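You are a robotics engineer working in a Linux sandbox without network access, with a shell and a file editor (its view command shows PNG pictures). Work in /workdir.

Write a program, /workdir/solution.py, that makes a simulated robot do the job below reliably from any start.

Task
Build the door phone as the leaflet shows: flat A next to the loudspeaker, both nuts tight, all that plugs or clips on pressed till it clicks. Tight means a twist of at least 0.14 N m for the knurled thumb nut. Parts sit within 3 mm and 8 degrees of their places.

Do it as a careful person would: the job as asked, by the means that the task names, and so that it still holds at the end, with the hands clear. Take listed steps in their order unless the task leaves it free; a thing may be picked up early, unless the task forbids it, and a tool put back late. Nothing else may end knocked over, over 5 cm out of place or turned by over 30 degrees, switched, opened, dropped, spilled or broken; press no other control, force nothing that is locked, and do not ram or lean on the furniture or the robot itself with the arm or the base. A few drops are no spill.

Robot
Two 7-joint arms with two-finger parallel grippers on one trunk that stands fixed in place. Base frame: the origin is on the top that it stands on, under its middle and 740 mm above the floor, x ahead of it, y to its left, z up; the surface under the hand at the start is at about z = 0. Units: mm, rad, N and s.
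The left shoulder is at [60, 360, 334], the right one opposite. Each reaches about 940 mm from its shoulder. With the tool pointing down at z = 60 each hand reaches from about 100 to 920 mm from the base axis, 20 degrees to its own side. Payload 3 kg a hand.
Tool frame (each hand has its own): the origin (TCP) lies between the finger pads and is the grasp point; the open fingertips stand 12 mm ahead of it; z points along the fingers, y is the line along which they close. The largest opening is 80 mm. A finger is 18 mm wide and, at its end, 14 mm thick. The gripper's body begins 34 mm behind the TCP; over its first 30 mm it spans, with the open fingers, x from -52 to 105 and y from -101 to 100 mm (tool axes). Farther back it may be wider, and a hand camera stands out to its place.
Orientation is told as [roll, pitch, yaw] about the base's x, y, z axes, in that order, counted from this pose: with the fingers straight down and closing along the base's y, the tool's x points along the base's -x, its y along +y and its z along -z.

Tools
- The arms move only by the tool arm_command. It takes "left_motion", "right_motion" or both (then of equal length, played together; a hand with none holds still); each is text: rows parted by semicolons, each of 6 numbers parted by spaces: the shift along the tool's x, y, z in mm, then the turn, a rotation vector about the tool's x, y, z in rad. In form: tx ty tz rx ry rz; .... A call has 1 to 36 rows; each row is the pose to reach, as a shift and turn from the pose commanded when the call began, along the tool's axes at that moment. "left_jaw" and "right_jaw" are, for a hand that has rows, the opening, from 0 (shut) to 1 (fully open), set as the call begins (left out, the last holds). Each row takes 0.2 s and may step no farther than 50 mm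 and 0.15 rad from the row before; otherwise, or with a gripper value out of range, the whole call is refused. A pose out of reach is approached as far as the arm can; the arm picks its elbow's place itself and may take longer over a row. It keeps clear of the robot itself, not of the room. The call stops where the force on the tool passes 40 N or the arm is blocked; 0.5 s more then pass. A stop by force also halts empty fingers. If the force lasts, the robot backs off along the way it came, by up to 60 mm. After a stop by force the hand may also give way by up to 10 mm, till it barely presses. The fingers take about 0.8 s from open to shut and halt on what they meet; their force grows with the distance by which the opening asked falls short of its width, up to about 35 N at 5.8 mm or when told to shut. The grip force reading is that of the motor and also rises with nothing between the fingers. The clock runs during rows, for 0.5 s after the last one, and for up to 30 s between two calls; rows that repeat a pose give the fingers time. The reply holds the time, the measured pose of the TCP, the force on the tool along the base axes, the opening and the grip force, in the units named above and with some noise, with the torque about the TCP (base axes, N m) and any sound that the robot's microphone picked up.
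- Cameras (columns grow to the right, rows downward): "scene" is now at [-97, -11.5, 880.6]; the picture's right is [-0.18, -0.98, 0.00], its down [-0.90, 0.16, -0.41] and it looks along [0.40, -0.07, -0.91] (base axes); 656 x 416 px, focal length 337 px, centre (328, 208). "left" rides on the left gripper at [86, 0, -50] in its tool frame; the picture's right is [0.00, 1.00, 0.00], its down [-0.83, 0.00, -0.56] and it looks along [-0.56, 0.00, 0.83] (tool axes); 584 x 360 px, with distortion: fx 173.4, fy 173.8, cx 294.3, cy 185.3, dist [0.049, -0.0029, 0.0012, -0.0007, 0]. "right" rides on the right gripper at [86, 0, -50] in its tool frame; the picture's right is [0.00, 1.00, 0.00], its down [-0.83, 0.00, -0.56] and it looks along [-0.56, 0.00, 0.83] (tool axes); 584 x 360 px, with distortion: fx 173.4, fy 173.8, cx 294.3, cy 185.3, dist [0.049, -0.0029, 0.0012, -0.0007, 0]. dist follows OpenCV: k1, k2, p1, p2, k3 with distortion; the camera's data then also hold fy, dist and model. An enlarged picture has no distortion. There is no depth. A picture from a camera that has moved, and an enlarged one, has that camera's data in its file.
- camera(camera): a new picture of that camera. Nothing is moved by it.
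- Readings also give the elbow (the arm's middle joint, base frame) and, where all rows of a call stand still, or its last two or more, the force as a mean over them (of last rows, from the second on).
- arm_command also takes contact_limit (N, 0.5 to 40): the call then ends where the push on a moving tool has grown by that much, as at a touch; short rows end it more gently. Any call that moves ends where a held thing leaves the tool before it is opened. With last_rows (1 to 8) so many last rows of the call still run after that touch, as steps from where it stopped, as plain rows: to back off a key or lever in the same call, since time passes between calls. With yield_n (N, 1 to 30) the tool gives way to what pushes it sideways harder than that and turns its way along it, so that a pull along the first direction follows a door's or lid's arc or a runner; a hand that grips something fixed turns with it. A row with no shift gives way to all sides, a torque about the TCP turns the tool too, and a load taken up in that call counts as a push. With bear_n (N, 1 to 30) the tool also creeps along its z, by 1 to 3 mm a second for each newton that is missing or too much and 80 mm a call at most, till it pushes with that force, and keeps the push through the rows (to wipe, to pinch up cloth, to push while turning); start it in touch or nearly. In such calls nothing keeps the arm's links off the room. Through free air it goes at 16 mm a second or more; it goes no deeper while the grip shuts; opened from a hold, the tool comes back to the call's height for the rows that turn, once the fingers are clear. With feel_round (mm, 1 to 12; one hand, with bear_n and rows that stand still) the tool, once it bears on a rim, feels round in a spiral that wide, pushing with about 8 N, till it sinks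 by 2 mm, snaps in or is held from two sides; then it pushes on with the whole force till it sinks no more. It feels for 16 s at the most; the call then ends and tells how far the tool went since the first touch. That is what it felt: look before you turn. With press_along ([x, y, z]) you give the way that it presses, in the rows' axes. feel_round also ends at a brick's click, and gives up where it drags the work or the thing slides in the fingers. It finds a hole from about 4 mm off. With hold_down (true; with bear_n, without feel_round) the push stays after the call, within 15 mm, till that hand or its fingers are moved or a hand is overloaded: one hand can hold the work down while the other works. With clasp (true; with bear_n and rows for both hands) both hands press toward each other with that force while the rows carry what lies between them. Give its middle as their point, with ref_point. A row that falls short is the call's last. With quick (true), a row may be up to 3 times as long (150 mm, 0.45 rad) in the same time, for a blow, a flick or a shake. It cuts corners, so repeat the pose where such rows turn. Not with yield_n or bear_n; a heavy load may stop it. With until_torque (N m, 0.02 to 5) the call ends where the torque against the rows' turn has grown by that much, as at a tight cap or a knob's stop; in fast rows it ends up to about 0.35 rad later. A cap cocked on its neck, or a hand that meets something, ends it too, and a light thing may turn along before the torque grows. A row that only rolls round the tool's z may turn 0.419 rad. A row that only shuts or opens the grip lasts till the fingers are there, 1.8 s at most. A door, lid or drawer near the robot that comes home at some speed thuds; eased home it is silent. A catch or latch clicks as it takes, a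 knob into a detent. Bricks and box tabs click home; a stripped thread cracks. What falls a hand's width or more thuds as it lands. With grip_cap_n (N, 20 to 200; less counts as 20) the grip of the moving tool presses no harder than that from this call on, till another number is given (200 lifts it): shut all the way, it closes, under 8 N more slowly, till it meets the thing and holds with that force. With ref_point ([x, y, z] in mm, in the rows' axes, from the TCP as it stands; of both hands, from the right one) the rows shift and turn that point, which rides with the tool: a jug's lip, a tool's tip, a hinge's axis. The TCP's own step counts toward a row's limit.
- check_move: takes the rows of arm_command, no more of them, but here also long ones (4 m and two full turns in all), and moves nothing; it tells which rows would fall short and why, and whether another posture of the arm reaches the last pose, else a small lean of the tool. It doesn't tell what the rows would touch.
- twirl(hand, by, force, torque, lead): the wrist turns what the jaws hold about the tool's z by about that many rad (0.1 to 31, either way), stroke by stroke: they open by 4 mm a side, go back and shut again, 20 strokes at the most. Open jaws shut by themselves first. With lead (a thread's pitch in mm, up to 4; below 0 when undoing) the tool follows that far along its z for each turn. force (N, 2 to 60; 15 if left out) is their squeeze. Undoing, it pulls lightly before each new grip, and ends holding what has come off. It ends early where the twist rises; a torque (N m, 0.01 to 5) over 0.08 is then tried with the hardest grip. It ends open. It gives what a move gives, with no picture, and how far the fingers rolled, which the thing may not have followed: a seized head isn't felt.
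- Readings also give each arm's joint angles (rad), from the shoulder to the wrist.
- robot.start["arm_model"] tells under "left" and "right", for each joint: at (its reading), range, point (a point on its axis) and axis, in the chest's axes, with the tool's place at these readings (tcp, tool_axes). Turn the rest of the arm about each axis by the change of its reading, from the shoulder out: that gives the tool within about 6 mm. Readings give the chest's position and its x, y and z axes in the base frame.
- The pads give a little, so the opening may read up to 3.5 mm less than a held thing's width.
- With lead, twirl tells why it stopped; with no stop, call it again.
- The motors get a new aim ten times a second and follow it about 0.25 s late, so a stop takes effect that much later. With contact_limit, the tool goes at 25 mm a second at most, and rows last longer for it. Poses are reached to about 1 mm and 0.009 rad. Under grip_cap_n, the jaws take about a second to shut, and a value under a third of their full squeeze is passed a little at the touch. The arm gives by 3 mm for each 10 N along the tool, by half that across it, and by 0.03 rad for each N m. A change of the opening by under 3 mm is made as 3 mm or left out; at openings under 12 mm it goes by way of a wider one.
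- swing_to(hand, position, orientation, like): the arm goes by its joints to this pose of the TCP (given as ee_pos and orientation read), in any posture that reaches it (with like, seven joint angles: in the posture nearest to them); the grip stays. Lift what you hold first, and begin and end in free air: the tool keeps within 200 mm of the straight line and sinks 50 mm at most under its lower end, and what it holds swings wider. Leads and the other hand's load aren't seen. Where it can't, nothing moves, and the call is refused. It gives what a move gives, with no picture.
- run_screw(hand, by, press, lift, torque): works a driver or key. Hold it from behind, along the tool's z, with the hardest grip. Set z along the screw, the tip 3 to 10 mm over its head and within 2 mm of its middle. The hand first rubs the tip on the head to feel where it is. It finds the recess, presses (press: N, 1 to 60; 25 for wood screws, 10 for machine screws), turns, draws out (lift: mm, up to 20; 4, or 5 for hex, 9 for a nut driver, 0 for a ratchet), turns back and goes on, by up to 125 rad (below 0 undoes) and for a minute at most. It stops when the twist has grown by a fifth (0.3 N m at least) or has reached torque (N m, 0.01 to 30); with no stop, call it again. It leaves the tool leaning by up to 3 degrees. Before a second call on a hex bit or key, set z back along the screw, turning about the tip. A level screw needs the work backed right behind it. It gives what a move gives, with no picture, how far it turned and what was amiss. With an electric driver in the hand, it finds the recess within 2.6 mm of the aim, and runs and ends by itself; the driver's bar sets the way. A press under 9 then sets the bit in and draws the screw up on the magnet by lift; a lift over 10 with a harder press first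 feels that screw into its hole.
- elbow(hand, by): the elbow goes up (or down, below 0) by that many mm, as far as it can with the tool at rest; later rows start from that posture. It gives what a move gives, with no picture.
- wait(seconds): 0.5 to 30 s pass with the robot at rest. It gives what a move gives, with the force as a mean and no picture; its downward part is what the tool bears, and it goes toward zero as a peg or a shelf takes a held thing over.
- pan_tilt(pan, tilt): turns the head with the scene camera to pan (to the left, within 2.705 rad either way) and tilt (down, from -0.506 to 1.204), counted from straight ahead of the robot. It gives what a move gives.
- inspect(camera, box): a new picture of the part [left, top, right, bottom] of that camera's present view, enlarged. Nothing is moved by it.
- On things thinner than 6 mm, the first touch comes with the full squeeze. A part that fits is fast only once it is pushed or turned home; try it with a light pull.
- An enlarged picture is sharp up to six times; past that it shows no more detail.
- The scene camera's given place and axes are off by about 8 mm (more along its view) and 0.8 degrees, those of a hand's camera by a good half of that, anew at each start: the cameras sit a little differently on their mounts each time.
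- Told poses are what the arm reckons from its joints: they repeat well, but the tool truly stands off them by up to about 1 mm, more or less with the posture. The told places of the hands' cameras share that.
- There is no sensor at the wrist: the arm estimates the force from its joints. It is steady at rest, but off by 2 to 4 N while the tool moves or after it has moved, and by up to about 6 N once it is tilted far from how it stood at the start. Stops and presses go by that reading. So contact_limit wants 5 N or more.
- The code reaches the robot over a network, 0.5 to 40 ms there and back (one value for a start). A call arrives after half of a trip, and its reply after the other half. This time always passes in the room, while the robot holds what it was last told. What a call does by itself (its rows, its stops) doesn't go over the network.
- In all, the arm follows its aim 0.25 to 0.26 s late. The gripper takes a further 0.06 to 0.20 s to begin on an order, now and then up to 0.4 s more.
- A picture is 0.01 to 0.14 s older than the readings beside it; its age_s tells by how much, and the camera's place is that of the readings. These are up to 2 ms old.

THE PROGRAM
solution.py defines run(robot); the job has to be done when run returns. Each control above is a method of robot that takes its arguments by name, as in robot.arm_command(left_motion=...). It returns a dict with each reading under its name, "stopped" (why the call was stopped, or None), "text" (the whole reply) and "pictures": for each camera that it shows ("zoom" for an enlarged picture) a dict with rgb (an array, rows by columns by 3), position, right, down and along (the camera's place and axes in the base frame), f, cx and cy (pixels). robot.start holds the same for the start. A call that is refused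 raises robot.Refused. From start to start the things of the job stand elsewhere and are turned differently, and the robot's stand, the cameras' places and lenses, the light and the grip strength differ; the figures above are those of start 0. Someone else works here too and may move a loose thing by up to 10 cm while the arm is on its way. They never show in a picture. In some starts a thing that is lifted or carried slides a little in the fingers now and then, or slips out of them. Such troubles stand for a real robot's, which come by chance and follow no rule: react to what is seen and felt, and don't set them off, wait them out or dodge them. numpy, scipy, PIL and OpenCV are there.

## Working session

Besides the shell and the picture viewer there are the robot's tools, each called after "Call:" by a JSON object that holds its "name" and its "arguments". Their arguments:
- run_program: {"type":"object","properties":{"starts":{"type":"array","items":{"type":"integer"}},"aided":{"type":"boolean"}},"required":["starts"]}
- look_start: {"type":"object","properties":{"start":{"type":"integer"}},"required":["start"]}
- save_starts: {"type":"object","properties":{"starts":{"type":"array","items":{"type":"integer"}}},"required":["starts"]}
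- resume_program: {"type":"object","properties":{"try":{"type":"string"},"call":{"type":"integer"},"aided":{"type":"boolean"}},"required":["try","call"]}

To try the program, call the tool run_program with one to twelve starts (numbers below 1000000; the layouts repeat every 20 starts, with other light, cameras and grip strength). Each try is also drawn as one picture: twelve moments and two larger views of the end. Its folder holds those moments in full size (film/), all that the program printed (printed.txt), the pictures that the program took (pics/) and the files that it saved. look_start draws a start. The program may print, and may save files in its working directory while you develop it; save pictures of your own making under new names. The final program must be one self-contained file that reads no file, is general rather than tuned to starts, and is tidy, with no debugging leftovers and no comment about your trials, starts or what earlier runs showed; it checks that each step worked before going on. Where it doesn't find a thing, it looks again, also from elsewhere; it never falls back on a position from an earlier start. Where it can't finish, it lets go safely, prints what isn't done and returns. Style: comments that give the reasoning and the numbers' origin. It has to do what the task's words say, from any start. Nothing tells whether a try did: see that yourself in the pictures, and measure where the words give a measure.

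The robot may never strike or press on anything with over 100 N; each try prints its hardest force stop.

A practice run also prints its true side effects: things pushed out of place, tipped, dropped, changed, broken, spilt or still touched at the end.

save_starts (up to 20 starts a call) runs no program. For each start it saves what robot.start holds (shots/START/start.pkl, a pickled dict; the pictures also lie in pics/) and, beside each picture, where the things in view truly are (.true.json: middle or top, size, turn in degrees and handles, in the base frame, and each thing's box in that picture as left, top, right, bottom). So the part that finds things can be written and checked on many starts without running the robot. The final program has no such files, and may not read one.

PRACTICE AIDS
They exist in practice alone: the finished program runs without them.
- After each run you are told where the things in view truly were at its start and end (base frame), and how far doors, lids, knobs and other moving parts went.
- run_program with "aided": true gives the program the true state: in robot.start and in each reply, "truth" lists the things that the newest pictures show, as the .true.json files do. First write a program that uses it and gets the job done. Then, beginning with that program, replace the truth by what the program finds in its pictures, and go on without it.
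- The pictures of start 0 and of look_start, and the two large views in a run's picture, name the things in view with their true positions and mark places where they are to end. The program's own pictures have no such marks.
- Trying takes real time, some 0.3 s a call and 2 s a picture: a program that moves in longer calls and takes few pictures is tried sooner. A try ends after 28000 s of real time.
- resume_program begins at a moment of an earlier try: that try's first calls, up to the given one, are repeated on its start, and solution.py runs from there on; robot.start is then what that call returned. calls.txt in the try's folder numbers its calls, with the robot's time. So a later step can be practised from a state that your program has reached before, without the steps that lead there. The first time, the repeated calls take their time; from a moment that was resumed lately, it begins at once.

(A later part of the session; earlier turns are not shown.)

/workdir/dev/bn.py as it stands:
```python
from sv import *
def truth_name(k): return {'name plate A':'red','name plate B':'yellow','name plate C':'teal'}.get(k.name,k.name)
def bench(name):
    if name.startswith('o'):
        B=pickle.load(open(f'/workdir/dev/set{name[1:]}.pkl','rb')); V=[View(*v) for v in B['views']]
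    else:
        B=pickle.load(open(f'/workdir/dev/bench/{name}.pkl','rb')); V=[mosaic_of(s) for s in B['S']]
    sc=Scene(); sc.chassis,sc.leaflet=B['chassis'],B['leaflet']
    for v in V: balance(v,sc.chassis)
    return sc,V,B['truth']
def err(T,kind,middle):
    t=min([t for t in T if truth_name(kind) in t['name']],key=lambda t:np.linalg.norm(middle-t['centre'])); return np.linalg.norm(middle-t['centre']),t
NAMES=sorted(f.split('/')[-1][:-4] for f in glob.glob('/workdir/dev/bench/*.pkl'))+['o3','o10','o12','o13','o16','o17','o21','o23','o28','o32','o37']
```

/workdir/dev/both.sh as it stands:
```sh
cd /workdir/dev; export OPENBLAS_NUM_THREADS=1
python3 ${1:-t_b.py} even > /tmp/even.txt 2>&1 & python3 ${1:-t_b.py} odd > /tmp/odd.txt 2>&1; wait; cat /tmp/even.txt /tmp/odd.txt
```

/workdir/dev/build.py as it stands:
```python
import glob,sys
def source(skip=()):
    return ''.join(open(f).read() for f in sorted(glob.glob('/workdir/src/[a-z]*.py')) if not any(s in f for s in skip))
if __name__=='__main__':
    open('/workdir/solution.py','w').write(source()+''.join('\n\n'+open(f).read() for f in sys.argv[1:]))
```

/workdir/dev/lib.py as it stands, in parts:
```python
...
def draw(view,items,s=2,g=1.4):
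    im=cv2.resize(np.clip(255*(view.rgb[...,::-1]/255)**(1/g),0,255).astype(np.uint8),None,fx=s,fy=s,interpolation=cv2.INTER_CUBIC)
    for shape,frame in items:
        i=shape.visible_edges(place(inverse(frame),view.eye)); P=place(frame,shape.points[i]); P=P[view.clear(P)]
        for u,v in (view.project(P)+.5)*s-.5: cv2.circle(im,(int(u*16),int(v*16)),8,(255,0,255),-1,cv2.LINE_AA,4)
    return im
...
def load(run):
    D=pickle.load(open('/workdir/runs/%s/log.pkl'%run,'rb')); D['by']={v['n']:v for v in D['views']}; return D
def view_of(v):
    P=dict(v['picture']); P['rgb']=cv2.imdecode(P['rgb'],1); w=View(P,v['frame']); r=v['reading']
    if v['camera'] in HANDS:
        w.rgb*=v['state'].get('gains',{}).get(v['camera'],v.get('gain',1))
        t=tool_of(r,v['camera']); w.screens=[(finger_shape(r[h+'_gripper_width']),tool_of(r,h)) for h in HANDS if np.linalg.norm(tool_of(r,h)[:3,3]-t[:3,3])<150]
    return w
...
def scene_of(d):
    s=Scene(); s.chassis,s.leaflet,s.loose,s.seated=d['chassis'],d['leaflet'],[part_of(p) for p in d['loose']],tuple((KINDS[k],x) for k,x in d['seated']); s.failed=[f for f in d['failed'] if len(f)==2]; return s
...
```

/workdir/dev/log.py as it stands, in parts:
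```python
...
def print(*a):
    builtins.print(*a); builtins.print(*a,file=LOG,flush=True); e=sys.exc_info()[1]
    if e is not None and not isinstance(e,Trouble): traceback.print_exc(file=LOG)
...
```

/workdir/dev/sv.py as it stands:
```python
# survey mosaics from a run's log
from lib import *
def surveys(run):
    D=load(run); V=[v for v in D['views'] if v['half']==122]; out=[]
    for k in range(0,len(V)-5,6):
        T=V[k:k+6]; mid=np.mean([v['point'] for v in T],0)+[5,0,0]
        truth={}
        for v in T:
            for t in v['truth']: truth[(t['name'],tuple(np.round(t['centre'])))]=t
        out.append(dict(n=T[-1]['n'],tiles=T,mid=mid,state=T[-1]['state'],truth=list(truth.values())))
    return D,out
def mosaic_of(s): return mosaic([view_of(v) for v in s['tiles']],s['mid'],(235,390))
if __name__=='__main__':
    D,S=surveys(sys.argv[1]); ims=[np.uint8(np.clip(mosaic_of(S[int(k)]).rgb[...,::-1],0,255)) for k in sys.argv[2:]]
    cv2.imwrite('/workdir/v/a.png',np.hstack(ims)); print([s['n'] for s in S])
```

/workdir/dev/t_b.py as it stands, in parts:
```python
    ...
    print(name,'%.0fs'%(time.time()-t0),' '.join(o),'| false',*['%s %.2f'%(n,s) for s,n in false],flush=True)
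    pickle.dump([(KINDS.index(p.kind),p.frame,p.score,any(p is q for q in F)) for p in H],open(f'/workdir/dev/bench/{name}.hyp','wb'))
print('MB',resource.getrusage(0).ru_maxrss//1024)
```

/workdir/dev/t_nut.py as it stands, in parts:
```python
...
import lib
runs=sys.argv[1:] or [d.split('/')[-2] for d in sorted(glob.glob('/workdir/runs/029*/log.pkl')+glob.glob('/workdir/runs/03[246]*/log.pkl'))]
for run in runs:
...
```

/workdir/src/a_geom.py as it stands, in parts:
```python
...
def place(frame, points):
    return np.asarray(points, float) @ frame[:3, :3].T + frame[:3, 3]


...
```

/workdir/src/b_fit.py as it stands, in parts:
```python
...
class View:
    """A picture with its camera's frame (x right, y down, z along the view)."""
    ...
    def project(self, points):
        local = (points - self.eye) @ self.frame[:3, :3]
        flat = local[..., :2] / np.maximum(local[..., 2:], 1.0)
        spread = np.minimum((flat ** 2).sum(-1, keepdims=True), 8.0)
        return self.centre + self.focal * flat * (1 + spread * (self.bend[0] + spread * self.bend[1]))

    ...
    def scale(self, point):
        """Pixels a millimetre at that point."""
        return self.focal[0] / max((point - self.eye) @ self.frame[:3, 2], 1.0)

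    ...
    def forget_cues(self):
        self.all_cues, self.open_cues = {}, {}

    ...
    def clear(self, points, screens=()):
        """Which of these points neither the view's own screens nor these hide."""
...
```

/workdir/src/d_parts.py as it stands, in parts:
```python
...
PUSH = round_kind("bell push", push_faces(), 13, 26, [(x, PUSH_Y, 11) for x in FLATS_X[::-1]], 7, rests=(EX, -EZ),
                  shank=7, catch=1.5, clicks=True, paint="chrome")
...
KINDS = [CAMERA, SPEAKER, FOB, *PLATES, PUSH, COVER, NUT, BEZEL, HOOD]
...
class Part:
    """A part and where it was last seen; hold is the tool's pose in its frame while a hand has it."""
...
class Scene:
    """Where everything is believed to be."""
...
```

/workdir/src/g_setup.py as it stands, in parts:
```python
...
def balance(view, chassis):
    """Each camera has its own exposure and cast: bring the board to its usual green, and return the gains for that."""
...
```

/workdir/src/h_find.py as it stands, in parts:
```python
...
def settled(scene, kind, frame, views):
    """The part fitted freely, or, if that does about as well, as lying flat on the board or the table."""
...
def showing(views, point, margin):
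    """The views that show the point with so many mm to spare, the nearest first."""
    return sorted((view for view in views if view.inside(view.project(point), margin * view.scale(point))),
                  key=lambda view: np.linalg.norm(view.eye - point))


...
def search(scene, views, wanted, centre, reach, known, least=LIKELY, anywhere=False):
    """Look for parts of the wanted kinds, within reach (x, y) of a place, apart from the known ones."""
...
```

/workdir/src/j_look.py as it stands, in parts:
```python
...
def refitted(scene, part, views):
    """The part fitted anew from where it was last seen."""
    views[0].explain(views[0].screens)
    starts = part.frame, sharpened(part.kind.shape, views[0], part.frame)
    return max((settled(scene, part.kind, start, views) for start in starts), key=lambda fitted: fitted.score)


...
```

Call:
{"name": "run_program", "arguments": {"starts": [44,46,49,50,51,52,53,54], "aided": true}}

```text
start 44: the program ran to its end; ended at 1157 s after 614 calls; force stops 0; side effects: none; picture: runs/037_start44/film.png
truly, at the start (base frame, mm): round loudspeaker middle [395.0, 110.0, 17.0], turned -96.0 degrees; red name plate middle [336.0, -355.0, 22.0], turned 174.0 degrees; yellow name plate middle [423.0, -475.0, 13.0], turned -79.0 degrees; teal name plate middle [491.0, -241.0, 22.0], turned 68.0 degrees; door phone cover middle [475.0, -70.0, 24.0], turned -90.0 degrees; camera module middle [340.0, 217.0, 24.0], turned -18.0 degrees; fob reader middle [257.0, 51.0, 19.0], turned -89.0 degrees; steel bell push middle [404.0, -245.0, 15.0], turned 123.0 degrees; steel bell push middle [314.0, -424.0, 15.0], turned 40.0 degrees; steel bell push middle [433.0, -419.0, 15.0], turned -166.0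 degrees; knurled thumb nut middle [414.0, -185.0, 17.0], turned -149.0 degrees; knurled thumb nut middle [418.0, -314.0, 17.0], turned -115.0 degrees; lens bezel middle [292.0, -474.0, 6.0], turned -146.0 degrees; rain hood middle [439.0, 208.0, 35.0], turned -144.0 degrees; door phone leaflet middle [633.0, -57.0, 133.0], turned -90.0 degrees; green job board middle [390.0, -70.0, 9.0], turned -90.0 degrees
truly, at the end (base frame, mm): red name plate middle [349.0, -61.0, 33.0], turned -90.0 degrees; yellow name plate middle [349.0, -93.0, 33.0], turned -90.0 degrees; teal name plate middle [349.0, -125.0, 33.0], turned -90.0 degrees; door phone cover middle [340.0, -69.0, 28.0], turned -90.0 degrees; steel bell push middle [325.0, -125.0, 33.0], turned -46.0 degrees; steel bell push middle [325.0, -61.0, 33.0], turned -45.0 degrees; steel bell push middle [325.0, -93.0, 33.0], turned -47.0 degrees; knurled thumb nut middle [340.0, -191.0, 50.0], turned 177.0 degrees; knurled thumb nut middle [341.0, 53.0, 50.0], turned -59.0 degrees; lens bezel middle [341.0, 21.0, 49.0], turned -103.0 degrees; rain hood middle [341.0, 40.0, 39.0], turned -90.0 degrees
The door phone is built.

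start 46: the program ran to its end; ended at 1249 s after 675 calls; force stops 0; side effects: none; picture: runs/037_start46/film.png
truly, at the start (base frame, mm): round loudspeaker middle [312.0, 256.0, 17.0], turned -173.0 degrees; red name plate middle [408.0, -333.0, 13.0], turned 90.0 degrees; yellow name plate middle [423.0, -298.0, 13.0], turned 160.0 degrees; teal name plate middle [412.0, -44.0, 22.0], turned -94.0 degrees; door phone cover middle [475.0, 80.0, 24.0], turned -90.0 degrees; camera module middle [239.0, 341.0, 17.0], turned -82.0 degrees; fob reader middle [212.0, 181.0, 10.0], turned -153.0 degrees; steel bell push middle [402.0, 142.0, 16.0], turned 133.0 degrees; knurled thumb nut middle [464.0, -100.0, 17.0], turned 145.0 degrees; knurled thumb nut middle [449.0, -173.0, 17.0], turned -147.0 degrees; lens bezel middle [333.0, -241.0, 15.0], turned -13.0 degrees; rain hood middle [438.0, 386.0, 35.0], turned -157.0 degrees; door phone leaflet middle [633.0, 80.0, 133.0], turned -90.0 degrees; green job board middle [390.0, 80.0, 9.0], turned -90.0 degrees; door phone chassis middle [340.0, 80.0, 30.0], turned -90.0 degrees
truly, at the end (base frame, mm): red name plate middle [349.0, 87.0, 33.0], turned -90.0 degrees; yellow name plate middle [349.0, 56.0, 33.0], turned -90.0 degrees; teal name plate middle [349.0, 23.0, 33.0], turned -90.0 degrees; door phone cover middle [340.0, 79.0, 28.0], turned -90.0 degrees; steel bell push middle [325.0, 24.0, 33.0], turned -8.0 degrees; steel bell push middle [325.0, 56.0, 33.0], turned -168.0 degrees; steel bell push middle [325.0, 88.0, 33.0], turned 46.0 degrees; knurled thumb nut middle [340.0, -43.0, 50.0], turned 153.0 degrees; knurled thumb nut middle [341.0, 201.0, 50.0], turned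 59.0 degrees; lens bezel middle [340.0, 169.0, 49.0], turned 137.0 degrees; rain hood middle [341.0, 188.0, 39.0], turned -90.0 degrees
name plate B: the left hand didn't get hold of the name plate B
The door phone is built.

start 49: the program ran to its end; ended at 1140 s after 598 calls; force stops 0; side effects: none; picture: runs/037_start49/film.png
truly, at the start (base frame, mm): round loudspeaker middle [301.0, 261.0, 17.0], turned -128.0 degrees; red name plate middle [278.0, -255.0, 22.0], turned 69.0 degrees; yellow name plate middle [423.0, -231.0, 22.0], turned -30.0 degrees; teal name plate middle [305.0, -110.0, 23.0], turned -90.0 degrees; door phone cover middle [475.0, 80.0, 24.0], turned -90.0 degrees; camera module middle [320.0, 330.0, 25.0], turned -90.0 degrees; fob reader middle [223.0, 274.0, 10.0], turned 127.0 degrees; steel bell push middle [408.0, 31.0, 16.0], turned -86.0 degrees; steel bell push middle [395.0, -147.0, 16.0], turned 177.0 degrees; steel bell push middle [393.0, -195.0, 16.0], turned 175.0 degrees; knurled thumb nut middle [402.0, -96.0, 17.0], turned 87.0 degrees; knurled thumb nut middle [348.0, -178.0, 17.0], turned 41.0 degrees; lens bezel middle [260.0, -331.0, 6.0], turned 85.0 degrees; rain hood middle [407.0, 367.0, 35.0], turned 45.0 degrees; door phone leaflet middle [633.0, 80.0, 133.0], turned -90.0 degrees; green job board middle [390.0, 80.0, 9.0], turned -90.0 degrees
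truly, at the end (base frame, mm): red name plate middle [349.0, 89.0, 33.0], turned -90.0 degrees; yellow name plate middle [349.0, 57.0, 33.0], turned -90.0 degrees; teal name plate middle [349.0, 25.0, 33.0], turned -90.0 degrees; door phone cover middle [340.0, 81.0, 28.0], turned -90.0 degrees; steel bell push middle [325.0, 57.0, 33.0], turned 161.0 degrees; steel bell push middle [325.0, 25.0, 33.0], turned 163.0 degrees; steel bell push middle [325.0, 89.0, 33.0], turned -166.0 degrees; knurled thumb nut middle [340.0, -41.0, 50.0], turned -85.0 degrees; knurled thumb nut middle [341.0, 203.0, 50.0], turned 78.0 degrees; lens bezel middle [340.0, 171.0, 49.0], turned -6.0 degrees; rain hood middle [341.0, 190.0, 39.0], turned -90.0 degrees
The door phone is built.

start 50: the program ran to its end; ended at 1228 s after 674 calls; force stops 0; side effects: none; picture: runs/037_start50/film.png
truly, at the start (base frame, mm): round loudspeaker middle [383.0, 211.0, 17.0], turned -48.0 degrees; red name plate middle [355.0, -286.0, 22.0], turned 78.0 degrees; yellow name plate middle [278.0, -318.0, 22.0], turned -123.0 degrees; teal name plate middle [311.0, -136.0, 22.0], turned -175.0 degrees; door phone cover middle [475.0, 30.0, 24.0], turned -90.0 degrees; camera module middle [241.0, 101.0, 17.0], turned 10.0 degrees; fob reader middle [212.0, 203.0, 10.0], turned 0.0 degrees; steel bell push middle [396.0, 14.0, 15.0], turned -117.0 degrees; steel bell push middle [405.0, -380.0, 7.0], turned -72.0 degrees; knurled thumb nut middle [457.0, -147.0, 17.0], turned -10.0 degrees; knurled thumb nut middle [435.0, -230.0, 17.0], turned -90.0 degrees; lens bezel middle [422.0, -293.0, 15.0], turned 11.0 degrees; rain hood middle [487.0, 348.0, 35.0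], turned 42.0 degrees; door phone leaflet middle [633.0, 30.0, 133.0], turned -90.0 degrees; green job board middle [390.0, 30.0, 9.0], turned -90.0 degrees; door phone chassis middle [340.0, 30.0, 30.0], turned -90.0 degrees
truly, at the end (base frame, mm): red name plate middle [349.0, 39.0, 33.0], turned -91.0 degrees; yellow name plate middle [349.0, 7.0, 33.0], turned -90.0 degrees; teal name plate middle [349.0, -25.0, 33.0], turned -90.0 degrees; door phone cover middle [341.0, 31.0, 28.0], turned -90.0 degrees; steel bell push middle [325.0, 39.0, 33.0], turned -149.0 degrees; steel bell push middle [325.0, 7.0, 33.0], turned -30.0 degrees; steel bell push middle [325.0, -25.0, 33.0], turned -30.0 degrees; knurled thumb nut middle [340.0, -91.0, 50.0], turned 163.0 degrees; knurled thumb nut middle [341.0, 153.0, 50.0], turned 129.0 degrees; lens bezel middle [341.0, 121.0, 49.0], turned 176.0 degrees; rain hood middle [341.0, 140.0, 39.0], turned -90.0 degrees
rain hood: the rain hood didn't click
The door phone is built.

start 51: the program ran to its end; ended at 1229 s after 652 calls; force stops 1, the hardest at 40 N; side effects: none; picture: runs/037_start51/film.png
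truly, at the start (base frame, mm): round loudspeaker middle [361.0, 276.0, 17.0], turned -60.0 degrees; red name plate middle [385.0, -265.0, 22.0], turned -117.0 degrees; yellow name plate middle [361.0, -319.0, 13.0], turned 79.0 degrees; teal name plate middle [352.0, -138.0, 22.0], turned -91.0 degrees; door phone cover middle [475.0, 80.0, 24.0], turned -90.0 degrees; camera module middle [357.0, 335.0, 24.0], turned 25.0 degrees; fob reader middle [241.0, 234.0, 11.0], turned 14.0 degrees; steel bell push middle [406.0, 41.0, 16.0], turned 174.0 degrees; steel bell push middle [339.0, -222.0, 16.0], turned 124.0 degrees; steel bell push middle [437.0, -223.0, 16.0], turned 155.0 degrees; knurled thumb nut middle [430.0, -84.0, 17.0], turned -12.0 degrees; knurled thumb nut middle [425.0, -176.0, 17.0], turned 26.0 degrees; lens bezel middle [258.0, -302.0, 6.0], turned 4.0 degrees; rain hood middle [456.0, 332.0, 35.0], turned -27.0 degrees; door phone leaflet middle [638.0, 62.0, 133.0], turned -89.0 degrees; green job board middle [390.0, 80.0, 9.0], turned -90.0 degrees
truly, at the end (base frame, mm): red name plate middle [350.0, 89.0, 33.0], turned -90.0 degrees; yellow name plate middle [350.0, 58.0, 33.0], turned -90.0 degrees; teal name plate middle [350.0, 26.0, 33.0], turned -90.0 degrees; door phone cover middle [342.0, 82.0, 28.0], turned -90.0 degrees; steel bell push middle [326.0, 26.0, 33.0], turned -41.0 degrees; steel bell push middle [326.0, 90.0, 33.0], turned 154.0 degrees; steel bell push middle [326.0, 58.0, 33.0], turned -179.0 degrees; knurled thumb nut middle [341.0, -40.0, 50.0], turned 60.0 degrees; knurled thumb nut middle [341.0, 204.0, 50.0], turned 145.0 degrees; lens bezel middle [342.0, 172.0, 49.0], turned -102.0 degrees; rain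 hood middle [341.0, 191.0, 39.0], turned -90.0 degrees
The door phone is built.

start 52: the program ran to its end; ended at 1173 s after 615 calls; force stops 0; side effects: none; picture: runs/037_start52/film.png
truly, at the start (base frame, mm): round loudspeaker middle [375.0, 261.0, 17.0], turned -153.0 degrees; red name plate middle [406.0, -329.0, 13.0], turned -125.0 degrees; yellow name plate middle [398.0, -187.0, 22.0], turned 139.0 degrees; teal name plate middle [305.0, -110.0, 23.0], turned -90.0 degrees; door phone cover middle [475.0, 80.0, 24.0], turned -90.0 degrees; camera module middle [242.0, 201.0, 19.0], turned 52.0 degrees; fob reader middle [212.0, 296.0, 10.0], turned 180.0 degrees; steel bell push middle [415.0, 22.0, 15.0], turned 56.0 degrees; steel bell push middle [435.0, -234.0, 15.0], turned -145.0 degrees; steel bell push middle [284.0, -60.0, 15.0], turned 124.0 degrees; knurled thumb nut middle [402.0, -116.0, 17.0], turned -8.0 degrees; knurled thumb nut middle [435.0, -180.0, 17.0], turned -90.0 degrees; lens bezel middle [428.0, -286.0, 12.0], turned -21.0 degrees; rain hood middle [465.0, 327.0, 35.0], turned -93.0 degrees; door phone leaflet middle [638.0, 61.0, 133.0], turned -90.0 degrees; orange t-shirt middle [461.0, 569.0, 46.0], its own corners (two of the hem, then the upper outer ends) [[505.0, 668.0, 2.0], [485.0, 635.0, 1.0], [421.0, 665.0, 30.0], [436.0, 666.0, 4.0]], the middle of its top edge [439.0, 510.0, 78.0], 12% lying open
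truly, at the end (base frame, mm): red name plate middle [350.0, 90.0, 33.0], turned -90.0 degrees; yellow name plate middle [349.0, 58.0, 33.0], turned -90.0 degrees; teal name plate middle [349.0, 26.0, 33.0], turned -90.0 degrees; door phone cover middle [341.0, 81.0, 28.0], turned -90.0 degrees; steel bell push middle [325.0, 25.0, 33.0], turned 135.0 degrees; steel bell push middle [325.0, 57.0, 33.0], turned 15.0 degrees; steel bell push middle [325.0, 89.0, 33.0], turned -30.0 degrees; knurled thumb nut middle [340.0, -41.0, 50.0], turned 129.0 degrees; knurled thumb nut middle [341.0, 203.0, 50.0], turned -38.0 degrees; lens bezel middle [341.0, 171.0, 49.0], turned -56.0 degrees; rain hood middle [341.0, 190.0, 39.0], turned -91.0 degrees
The door phone is built.

start 53: the program ran to its end; ended at 1226 s after 656 calls; force stops 0; side effects: none; picture: runs/037_start53/film.png
truly, at the start (base frame, mm): round loudspeaker middle [281.0, 231.0, 17.0], turned -95.0 degrees; red name plate middle [293.0, -355.0, 7.0], turned 10.0 degrees; yellow name plate middle [319.0, -194.0, 22.0], turned -47.0 degrees; teal name plate middle [440.0, -152.0, 22.0], turned -159.0 degrees; door phone cover middle [420.0, 64.0, 24.0], turned -92.0 degrees; camera module middle [194.0, 256.0, 19.0], turned -143.0 degrees; fob reader middle [270.0, 345.0, 20.0], turned -90.0 degrees; steel bell push middle [399.0, -133.0, 15.0], turned 66.0 degrees; steel bell push middle [351.0, -252.0, 16.0], turned 166.0 degrees; knurled thumb nut middle [357.0, -130.0, 17.0], turned -13.0 degrees; knurled thumb nut middle [386.0, -221.0, 17.0], turned -168.0 degrees; lens bezel middle [360.0, -385.0, 6.0], turned -106.0 degrees; rain hood middle [357.0, 350.0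, 35.0], turned 151.0 degrees; door phone leaflet middle [583.0, 30.0, 133.0], turned -90.0 degrees; green job board middle [340.0, 30.0, 9.0], turned -90.0 degrees; door phone chassis middle [290.0, 30.0, 30.0], turned -90.0 degrees
truly, at the end (base frame, mm): red name plate middle [300.0, 38.0, 33.0], turned -90.0 degrees; yellow name plate middle [300.0, 6.0, 33.0], turned -90.0 degrees; teal name plate middle [300.0, -26.0, 33.0], turned -90.0 degrees; door phone cover middle [291.0, 30.0, 28.0], turned -90.0 degrees; steel bell push middle [275.0, -26.0, 33.0], turned -46.0 degrees; steel bell push middle [275.0, 38.0, 33.0], turned 16.0 degrees; steel bell push middle [275.0, 6.0, 33.0], turned 14.0 degrees; knurled thumb nut middle [290.0, -92.0, 50.0], turned 146.0 degrees; knurled thumb nut middle [291.0, 152.0, 50.0], turned -160.0 degrees; lens bezel middle [291.0, 120.0, 49.0], turned 89.0 degrees; rain hood middle [291.0, 139.0, 39.0], turned -90.0 degrees
name plate A: the left hand didn't get hold of the name plate A
lens bezel: the lens bezel didn't go in
The door phone is built.

start 54: the program ran to its end; ended at 975 s after 624 calls; force stops 0; side effects: none; picture: runs/037_start54/film.png
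truly, at the start (base frame, mm): round loudspeaker middle [320.0, 220.0, 17.0], turned -90.0 degrees; red name plate middle [375.0, -248.0, 22.0], turned -26.0 degrees; yellow name plate middle [289.0, -369.0, 13.0], turned 85.0 degrees; teal name plate middle [341.0, -148.0, 22.0], turned 12.0 degrees; door phone cover middle [475.0, 30.0, 24.0], turned -90.0 degrees; camera module middle [322.0, 377.0, 24.0], turned -148.0 degrees; fob reader middle [212.0, 227.0, 10.0], turned 77.0 degrees; steel bell push middle [401.0, -143.0, 16.0], turned -76.0 degrees; steel bell push middle [336.0, -225.0, 16.0], turned 128.0 degrees; steel bell push middle [341.0, -367.0, 7.0], turned 135.0 degrees; knurled thumb nut middle [461.0, -188.0, 17.0], turned 92.0 degrees; knurled thumb nut middle [435.0, -230.0, 17.0], turned -90.0 degrees; lens bezel middle [449.0, -373.0, 6.0], turned 151.0 degrees; rain hood middle [398.0, 264.0, 35.0], turned 119.0 degrees; door phone leaflet middle [637.0, 9.0, 133.0], turned -91.0 degrees; green job board middle [390.0, 30.0, 9.0], turned -90.0 degrees
truly, at the end (base frame, mm): round loudspeaker middle [341.0, 78.0, 27.0], turned -30.0 degrees; red name plate middle [350.0, 38.0, 33.0], turned -89.0 degrees; yellow name plate middle [350.0, 6.0, 33.0], turned -90.0 degrees; teal name plate middle [350.0, -26.0, 33.0], turned -90.0 degrees; door phone cover middle [475.0, 30.0, 24.0], turned -90.0 degrees; camera module middle [341.0, 120.0, 35.0], turned -90.0 degrees; fob reader middle [341.0, -62.0, 30.0], turned -90.0 degrees; steel bell push middle [400.0, -143.0, 16.0], turned -148.0 degrees; steel bell push middle [325.0, 6.0, 33.0], turned 30.0 degrees; steel bell push middle [325.0, -26.0, 33.0], turned -31.0 degrees; knurled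 thumb nut middle [461.0, -188.0, 17.0], turned 92.0 degrees; knurled thumb nut middle [435.0, -230.0, 17.0], turned -90.0 degrees; lens bezel middle [449.0, -373.0, 6.0], turned 151.0 degrees; rain hood middle [398.0, 264.0, 35.0], turned 119.0 degrees
bell push: the left hand didn't get hold of the bell push
bell push: the bell push isn't where it was
bell push: the bell push isn't where it was
bell push: the bell push isn't where it was
bell push: the bell push isn't where it was
bell push: the bell push isn't where it was
bell push: the bell push isn't where it was
bell push: the bell push isn't where it was
bell push: the bell push isn't where it was
bell push: the bell push isn't where it was
bell push: the bell push isn't where it was
bell push: the bell push isn't where it was
bell push: the bell push isn't where it was
Stopped: gave up on the bell push.
Not built in: bell push, cover, thumb nut, thumb nut, lens bezel, rain hood.
```

```bash
cd /workdir; tail -qn1 runs/037_*/log.txt; grep -n "didn't get hold" -B14 -A40 runs/037_start54/log.txt | cut -c1-200
```

```text
 614 1157 end (1943s) cpu 156s 517MB
 675 1249 end (2042s) cpu 165s 574MB
 598 1140 end (1906s) cpu 144s 498MB
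 674 1228 end (2082s) cpu 156s 543MB
 652 1229 end (2050s) cpu 155s 538MB
 615 1173 end (2068s) cpu 172s 569MB
 656 1226 end (2147s) cpu 169s 515MB
 624  975 end (1409s) cpu 347s 496MB
104- 283  398 hold 0.88 change [-0.2   0.6   0.09 -0.   -0.   -0.  ] err[-1.6  0.2  0.7] tilt 0/1
105- 284  398 chassis [339.77  29.51   8.94] change [ 0.36 -0.18  0.16] 0.89/558
106- 288  402 hold 0.91 change [ 0.1  -0.34 -0.08 -0.    0.    0.  ] err[-1.4 -0.3  0.9] tilt 0/1
107- 288  402 chassis [339.56  29.47   9.13] change [ 0.04 -0.21  0.19] 0.89/402
108- 291  406 > arm_c r [319.4 -23.1  52.5] F [-1.2  1.4  1.7] stopped in row 4 (right hand): TOUCH, as far along as the tool got
109- 295  412 > arm_c r [319.1 -23.1  51. ] F [-7.  -3.3 25. ] heard: snap
110- 295  412 pressed 33.0 F [-7.4 -3.3 24.4] left 0.2
111- 296  413 inserted True [-0.25  0.44  0.25] miss [0.4 0.8] [-0.2 -0.4] [-0.5  0.4] [0.  0.4]
112- 299  416 chassis [340.11  29.48   9.14] change [-0.01  0.56  0.01] 0.89/469
113- 299  416 SITS True 0.78 [-0.21 -0.27  0.77] err[-0.9 -0.2  1. ] tilt 1/0
114- 299  416 == take bell push (648s)
115- 305  429 look l True True 0.53 [ 399.5 -143.    15.5] moved 0.5 err[-0.5  0.  -0.5] tilt 90/90
116- 307  431 look l False True 0.52 [ 399.6 -143.1   15.4] moved 0.1 err[-0.4 -0.1 -0.6] tilt 89/90
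117- 309  436 > arm_c l [ 403.  -148.9   29.2] F [-0.9  1.2  2.9] stopped in row 14 (left hand): TOUCH, as far along as the tool got
118:bell push: the left hand didn't get hold of the bell push
119- 311  438 == take bell push (674s)
120- 316  445 look l True True 0.55 [ 334.9 -225.5   15.5] moved 0.1 err[-0.1  0.5 -0.5] tilt 89/90
121- 318  448 look l False True 0.60 [ 335.  -225.7   15.7] moved 0.3 err[-0.   0.3 -0.3] tilt 89/90
122- 321  453 gripped l w25.1/26 open +7.0 lean 15/90 [-10.    -8.75  13.  ]
123- 324  455 hold 0.83 change [-0.2   0.26  0.69  0.01  0.01  0.  ] err[0.5 0.1 0.2] tilt 89/90
124- 324  455 == set_down  (697s)
125- 331  466 == take bell push (710s)
126- 336  476 look l True True 0.51 [ 470.5 -270.    15.4] moved 0.4 err[-0.5  0.  -0.6] tilt 90/90
127- 338  479 look l False True 0.54 [ 470.9 -270.    15.3] moved 0.4 err[-0.1 -0.  -0.7] tilt 89/90
128- 341  485 gripped l w11.6/13 open +12.0 lean 0/90 [8.25 0.   6.5 ]
129- 344  487 hold 0.76 change [ 0.07  0.07  0.45  0.    0.   -0.  ] err[ 0.5 -0.2  0.3] tilt 89/90
130- 344  487 == hand_over bell push (734s)
131- 347  494 hold 0.73 change [ 0.34  0.04 -0.29  0.    0.    0.  ] err[-0.6 -0.1  0.3] tilt 51/51
132- 349  497 hold 0.72 change [-0.05  0.02 -0.04 -0.    0.    0.  ] err[-0.6 -0.2  0.4] tilt 51/51
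133- 354  504 gripped r w11.6/13 open +10.0 lean 51/0 [-0.    0.   31.75]
134- 357  507 hold 0.87 change [ 0.29  0.42 -0.05  0.   -0.    0.  ] err[-1.   0.1  0.1] tilt 51/51
135- 357  507 == seat_part bell push (758s)
136- 362  515 hold 0.85 change [-0.49 -0.19 -0.05 -0.    0.   -0.  ] err[-1.2 -0.1  0.4] tilt 0/2
137- 363  515 chassis [339.98  29.47   9.13] change [ 0.01 -0.13 -0.01] 0.92/561
138- 366  519 hold 0.79 change [-0.04 -0.19  0.15  0.   -0.   -0.  ] err[-1.2 -0.5 -0.1] tilt 0/2
139- 366  519 chassis [340.11  29.41   9.17] change [0.06 0.12 0.04] 0.91/430
140- 369  523 > arm_c r [323.9   6.3  53.5] F [-0.6  0.8 -1.1] stopped in row 4 (right hand): TOUCH, as far along as the tool got
141- 372  527 > arm_c r [324.7   6.3  52.1] F [-4.2 -6.9 16.1] heard: snap
142- 372  527 pressed 33.0 F [-3.8 -7.8 16. ] left -0.1
143- 373  528 inserted True [ 0.62 -0.12 -0.11] miss [0.1 0.3] [ 0.2 -0.3] [-0.2 -0. ] [-0.2 -0.1]
144- 376  532 chassis [340.3   29.6    8.86] change [-0.19  0.19 -0.31] 0.93/471
145- 376  532 SITS True 0.71 [-0.03 -0.27  0.64] err[-0.7 -0.4  0.5] tilt 1/0
146- 376  532 == hunt  (794s)
147- 379  536 == take bell push (798s)
148- 384  548 look l True False 0.45 [ 398.7 -143.7   15.5] moved 0.0 err[-1.3 -0.7 -0.5] tilt 90/90
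149-bell push: the bell push isn't where it was
150- 384  548 == hunt  (809s)
151- 402  563 survey: missing [] low [('rain hood', 0.5), ('bell push', 0.42)]
152- 402  563 == take bell push (846s)
153- 405  587 look r True True 0.45 [524.5 -71.   15.5] moved 12.7 err[124.5  72.   -0.5] tilt 89/90
154- 407  589 look r False False 0.45 [524.5 -71.   15.5] moved 0.0 err[124.5  72.   -0.5] tilt 89/90
155-bell push: the bell push isn't where it was
156- 407  589 == hunt  (865s)
157- 426  607 survey: missing ['bell push'] low [('rain hood', 0.45)]
158- 426  607 survey: missing [] low [('rain hood', 0.45), ('bell push', 0.44)]
```

```bash
cd /workdir; grep -E "look|survey" runs/037_start54/log.txt | tail -32 | cut -c1-150; cd dev; cat ov.py; python3 ov.py 037_start54 305 307 379 384 405 407
```

```text
 384  548 look l True False 0.45 [ 398.7 -143.7   15.5] moved 0.0 err[-1.3 -0.7 -0.5] tilt 90/90
 402  563 survey: missing [] low [('rain hood', 0.5), ('bell push', 0.42)]
 405  587 look r True True 0.45 [524.5 -71.   15.5] moved 12.7 err[124.5  72.   -0.5] tilt 89/90
 407  589 look r False False 0.45 [524.5 -71.   15.5] moved 0.0 err[124.5  72.   -0.5] tilt 89/90
 426  607 survey: missing ['bell push'] low [('rain hood', 0.45)]
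 426  607 survey: missing [] low [('rain hood', 0.45), ('bell push', 0.44)]
 431  634 look l True False 0.44 [ 315.3 -113.7   15.5] moved 0.0 err[-84.7  29.3  -0.5] tilt 90/90
 449  644 survey: missing ['bell push'] low [('rain hood', 0.39)]
 449  644 survey: missing [] low [('rain hood', 0.39), ('bell push', 0.44)]
 451  667 look r True False 0.44 [325.1  29.4  36.5] moved 0.0 err[ 0.1 23.4  3.5] tilt 28/0
 469  680 survey: missing [] low [('rain hood', 0.5), ('bell push', 0.42)]
 473  706 look l True False 0.42 [525.3 -89.5  15.5] moved 0.0 err[125.3  53.5  -0.5] tilt 90/90
 491  722 survey: missing [] low [('rain hood', 0.44), ('bell push', 0.37)]
 493  735 look r True False 0.37 [ 531.7 -114.2    6.5] moved 0.0 err[131.7  28.8  -9.5] tilt 90/90
 509  744 survey: missing ['bell push'] low [('rain hood', 0.38)]
 509  744 survey: missing [] low [('rain hood', 0.38), ('bell push', 0.41)]
 512  771 look r True False 0.41 [308.2 100.7  15.5] moved 0.0 err[-16.8  94.7 -17.5] tilt 89/0
 531  786 survey: missing ['bell push'] low [('rain hood', 0.5)]
 531  786 survey: missing [] low [('rain hood', 0.5), ('bell push', 0.41)]
 534  808 look r True False 0.41 [366.4 173.7  15.5] moved 0.0 err[ 41.4 167.7 -17.5] tilt 90/0
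 553  826 survey: missing ['bell push'] low [('rain hood', 0.45)]
 553  826 survey: missing [] low [('rain hood', 0.45), ('bell push', 0.44)]
 557  848 look l True False 0.44 [ 368.9 -112.6   15.5] moved 0.0 err[-31.1  30.4  -0.5] tilt 89/90
 575  859 survey: missing ['bell push'] low [('rain hood', 0.39)]
 575  859 survey: missing [] low [('rain hood', 0.39), ('bell push', 0.49)]
 578  885 look l True False 0.49 [327.1  44.5  36.5] moved 0.0 err[ 2.1 38.5  3.5] tilt 32/0
 595  895 survey: missing ['bell push'] low [('rain hood', 0.49)]
 595  895 survey: missing [] low [('rain hood', 0.49), ('bell push', 0.45)]
 599  926 look l True False 0.45 [ 366.3 -272.9   15.5] moved 0.0 err[ -33.7 -129.9   -0.5] tilt 89/90
 617  941 survey: missing ['bell push'] low [('rain hood', 0.46)]
 617  941 survey: missing [] low [('rain hood', 0.46), ('bell push', 0.43)]
 622  969 look l True False 0.43 [ 330.9 -112.6   15.5] moved 0.0 err[-69.1  30.4  -0.5] tilt 90/90
# ov.py RUN n n ...: overlay of the state that followed each view
from lib import *
D=load(sys.argv[1]); ns=[int(x) for x in sys.argv[2:] if x.isdigit()]; ims=[]
later=sorted([(v['n']-.5,v['state']) for v in D['views']]+list(D['states'].items()),key=lambda x:x[0])
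for n in ns:
    v=D['by'][n]; w=view_of(v); st=next((s for k,s in later if k>=n),v['state']); sc=scene_of(st); items=[(assembly(sc.seated),sc.chassis)]+[(p.kind.shape,p.frame) for p in sc.loose if w.inside(w.project(p.middle),-50)]
    p=part_of(st['held'])
    if p: F=tool_of(v['reading'],p.hand)@inverse(p.hold); items.append((p.kind.shape,F))
    if '-f' in sys.argv: items+=w.screens; w.screens=[]
    ims.append(draw(w,items if '-n' not in sys.argv else [],2))
c=2 if len(ims)<=4 else 3
sheet(ims,c,800 if c==2 else 620)
```

View /workdir/v/a.png

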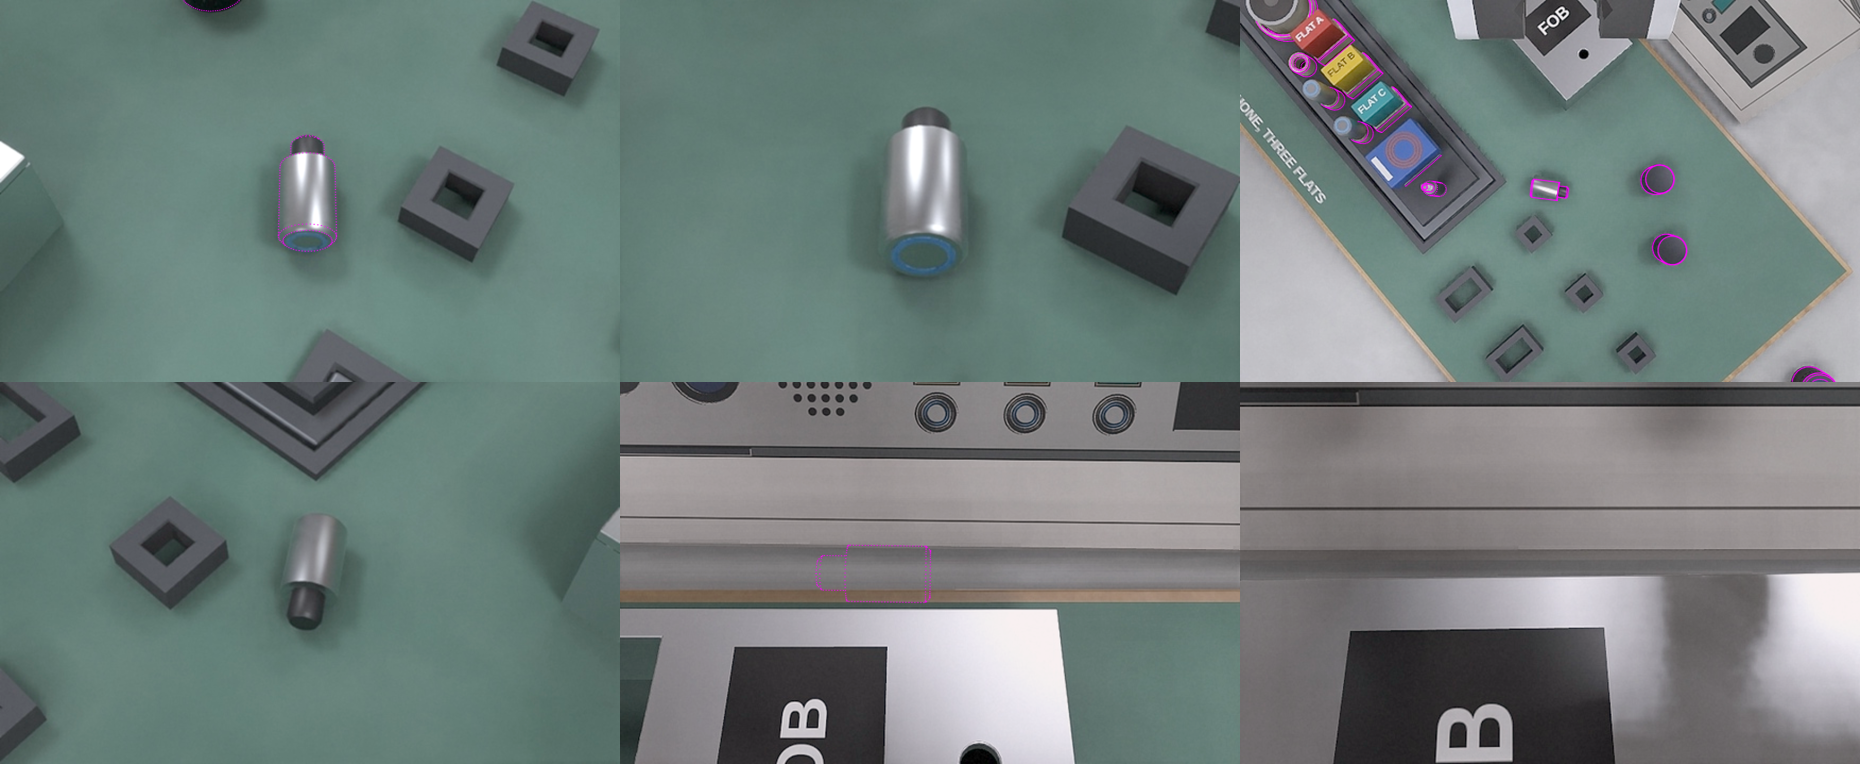

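```bash
cd /workdir
cd dev; export OPENBLAS_NUM_THREADS=1; cat > mkpush.py <<'EOF'
# crops of true and false pushes, near and far
from bn import *
import lib
def crop(v,m):
    r=int(48*v.scale(m)); u=np.round(v.project(m)).astype(int); lo=np.maximum(u-r,0); hi=np.minimum(u+r,v.size)
    if (hi-lo<20).any(): return None
    return dict(rgb=np.uint8(np.clip(v.rgb[lo[1]:hi[1],lo[0]:hi[0]],0,255)),f=v.focal[0],fy=v.focal[1],cx=v.centre[0]+.5-lo[0],cy=v.centre[1]+.5-lo[1]),v.frame
R=[]; H=[]; _s=lib.sightings_of
def so(*a): r=_s(*a); H.extend(r); return r
lib.sightings_of=so
def add(tag,sc,V,T,parts):
    T=[t for t in T if 'push' in t['name']]; seen=[]
    for p in sorted(parts,key=lambda p:-p.score):
        d=min([np.linalg.norm(p.middle-t['centre']) for t in T] or [99]); S=showing(V,p.middle,5)
        if not S or 3.5<d<18 or any(np.linalg.norm(p.middle-m)<5 for m in seen): continue
        seen.append(p.middle); c=crop(S[0],p.middle)
        if c: R.append((tag,int(d<=3.5),c,p.frame,sc.chassis,p.score))
half=int(sys.argv[1]=='odd')
for name in NAMES[half::2]:
    sc,V,T=bench(name); known=[Part(KINDS[h[0]],h[1],h[2]) for h in pickle.load(open(f'bench/{name}.hyp','rb')) if h[3] and KINDS[h[0]] is not PUSH]; H.clear()
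    F=lib.search(sc,V,[PUSH]*3,place(sc.chassis,[0,23,0]),(200,540),known); add('far '+name,sc,V,T,H); H.clear()
    lib.search(sc,V,[PUSH],place(sc.chassis,[0,23,0]),(200,540),known+F,anywhere=True); add('any '+name,sc,V,T,H)
for d in sorted(glob.glob('/workdir/runs/029*/log.pkl')+glob.glob('/workdir/runs/03[247]*/log.pkl'))[half::2]:
    run=d.split('/')[-2]; D,S=surveys(run)
    if len(S)<2 or not D['states']: continue
    ch=D['states'][min(D['states'])]['chassis']; gains={s['tiles'][0]['camera']:balance(mosaic_of(s),ch) for s in S[:2]}
    for v in D['views']:
        sc=scene_of(v['state']); P=[p for p in sc.loose if p.kind is PUSH and np.allclose(p.middle,v['point'])]
        if not P or v['half']>50: continue
        v['gain']=gains[v['camera']]; w=view_of(v); H.clear(); o=refitted(sc,P[0],[w]); lib.search(sc,[w],[PUSH],P[0].middle,(0,0),[x for x in sc.loose if x is not P[0]],anywhere=True)
        add('near %s %d'%(run[1:].replace('_start','/'),v['n']),sc,[w],v['truth'],H+[o])
pickle.dump(R,open(f'/tmp/push_{sys.argv[1]}.pkl','wb')); print(len(R),sum(r[1] for r in R))
EOF
time bash both.sh mkpush.py; cat > t_push.py <<'EOF'
from lib import *
import lib
R=pickle.load(open('/tmp/push_even.pkl','rb'))+pickle.load(open('/tmp/push_odd.pkl','rb')); O=[]
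for tag,lab,c,f,ch,s in R:
    w=View(*c); sc=Scene(); sc.chassis=ch; p=settled(sc,PUSH,f,[w]); O.append((tag,lab,p.score,w,p.frame)); w.forget_cues()
rows=[]
for g in ('far','any','near'):
    S=[sorted([o for o in O if o[0].startswith(g) and o[1]==l],key=lambda o:o[2]*(2*l-1)) for l in (1,0)]
    print(g,[len(s) for s in S],'T',np.array([o[2] for o in S[0][:6]]),'med %.2f'%np.median([o[2] for o in S[0]] or [0]),'F',np.array([o[2] for o in S[1][:8]]),'p90 %.2f'%np.percentile([o[2] for o in S[1]],90))
    for s in S:
        ims=[]
        for tag,lab,sc,w,f in s[:9]:
            m=place(f,PUSH.shape.middle); im=draw(w,[(PUSH.shape,f)] if len(sys.argv)>1 else [],1,1.2); n=int(46*w.scale(m))
            im=cv2.resize(cv2.getRectSubPix(im,(n,n),tuple(map(float,w.project(m)))),(130,130),interpolation=cv2.INTER_CUBIC); cv2.putText(im,'%s %.2f'%(tag[4:],sc),(1,11),0,.38,(0,0,255)); ims.append(im)
        if ims: rows.append(np.hstack(ims+[ims[0]*0]*(9-len(ims))))
cv2.imwrite('/workdir/v/a.png',np.vstack(rows))
EOF
time python3 t_push.py
```

```text
742 139
764 132
far [98, 286] T [0.4  0.41 0.41 0.45 0.48 0.48] med 0.56 F [0.43 0.41 0.41 0.4  0.4  0.4  0.4  0.39] p90 0.38
any [3, 778] T [0.4  0.41 0.41] med 0.41 F [0.54 0.53 0.53 0.53 0.52 0.52 0.52 0.52] p90 0.46
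near [170, 171] T [0.47 0.47 0.48 0.48 0.48 0.49] med 0.56 F [0.53 0.52 0.49 0.45 0.45 0.44 0.44 0.43] p90 0.42
real	2m44.291s
user	5m14.346s
sys	0m3.401s

real	0m39.754s
user	0m38.416s
sys	0m1.317s
```

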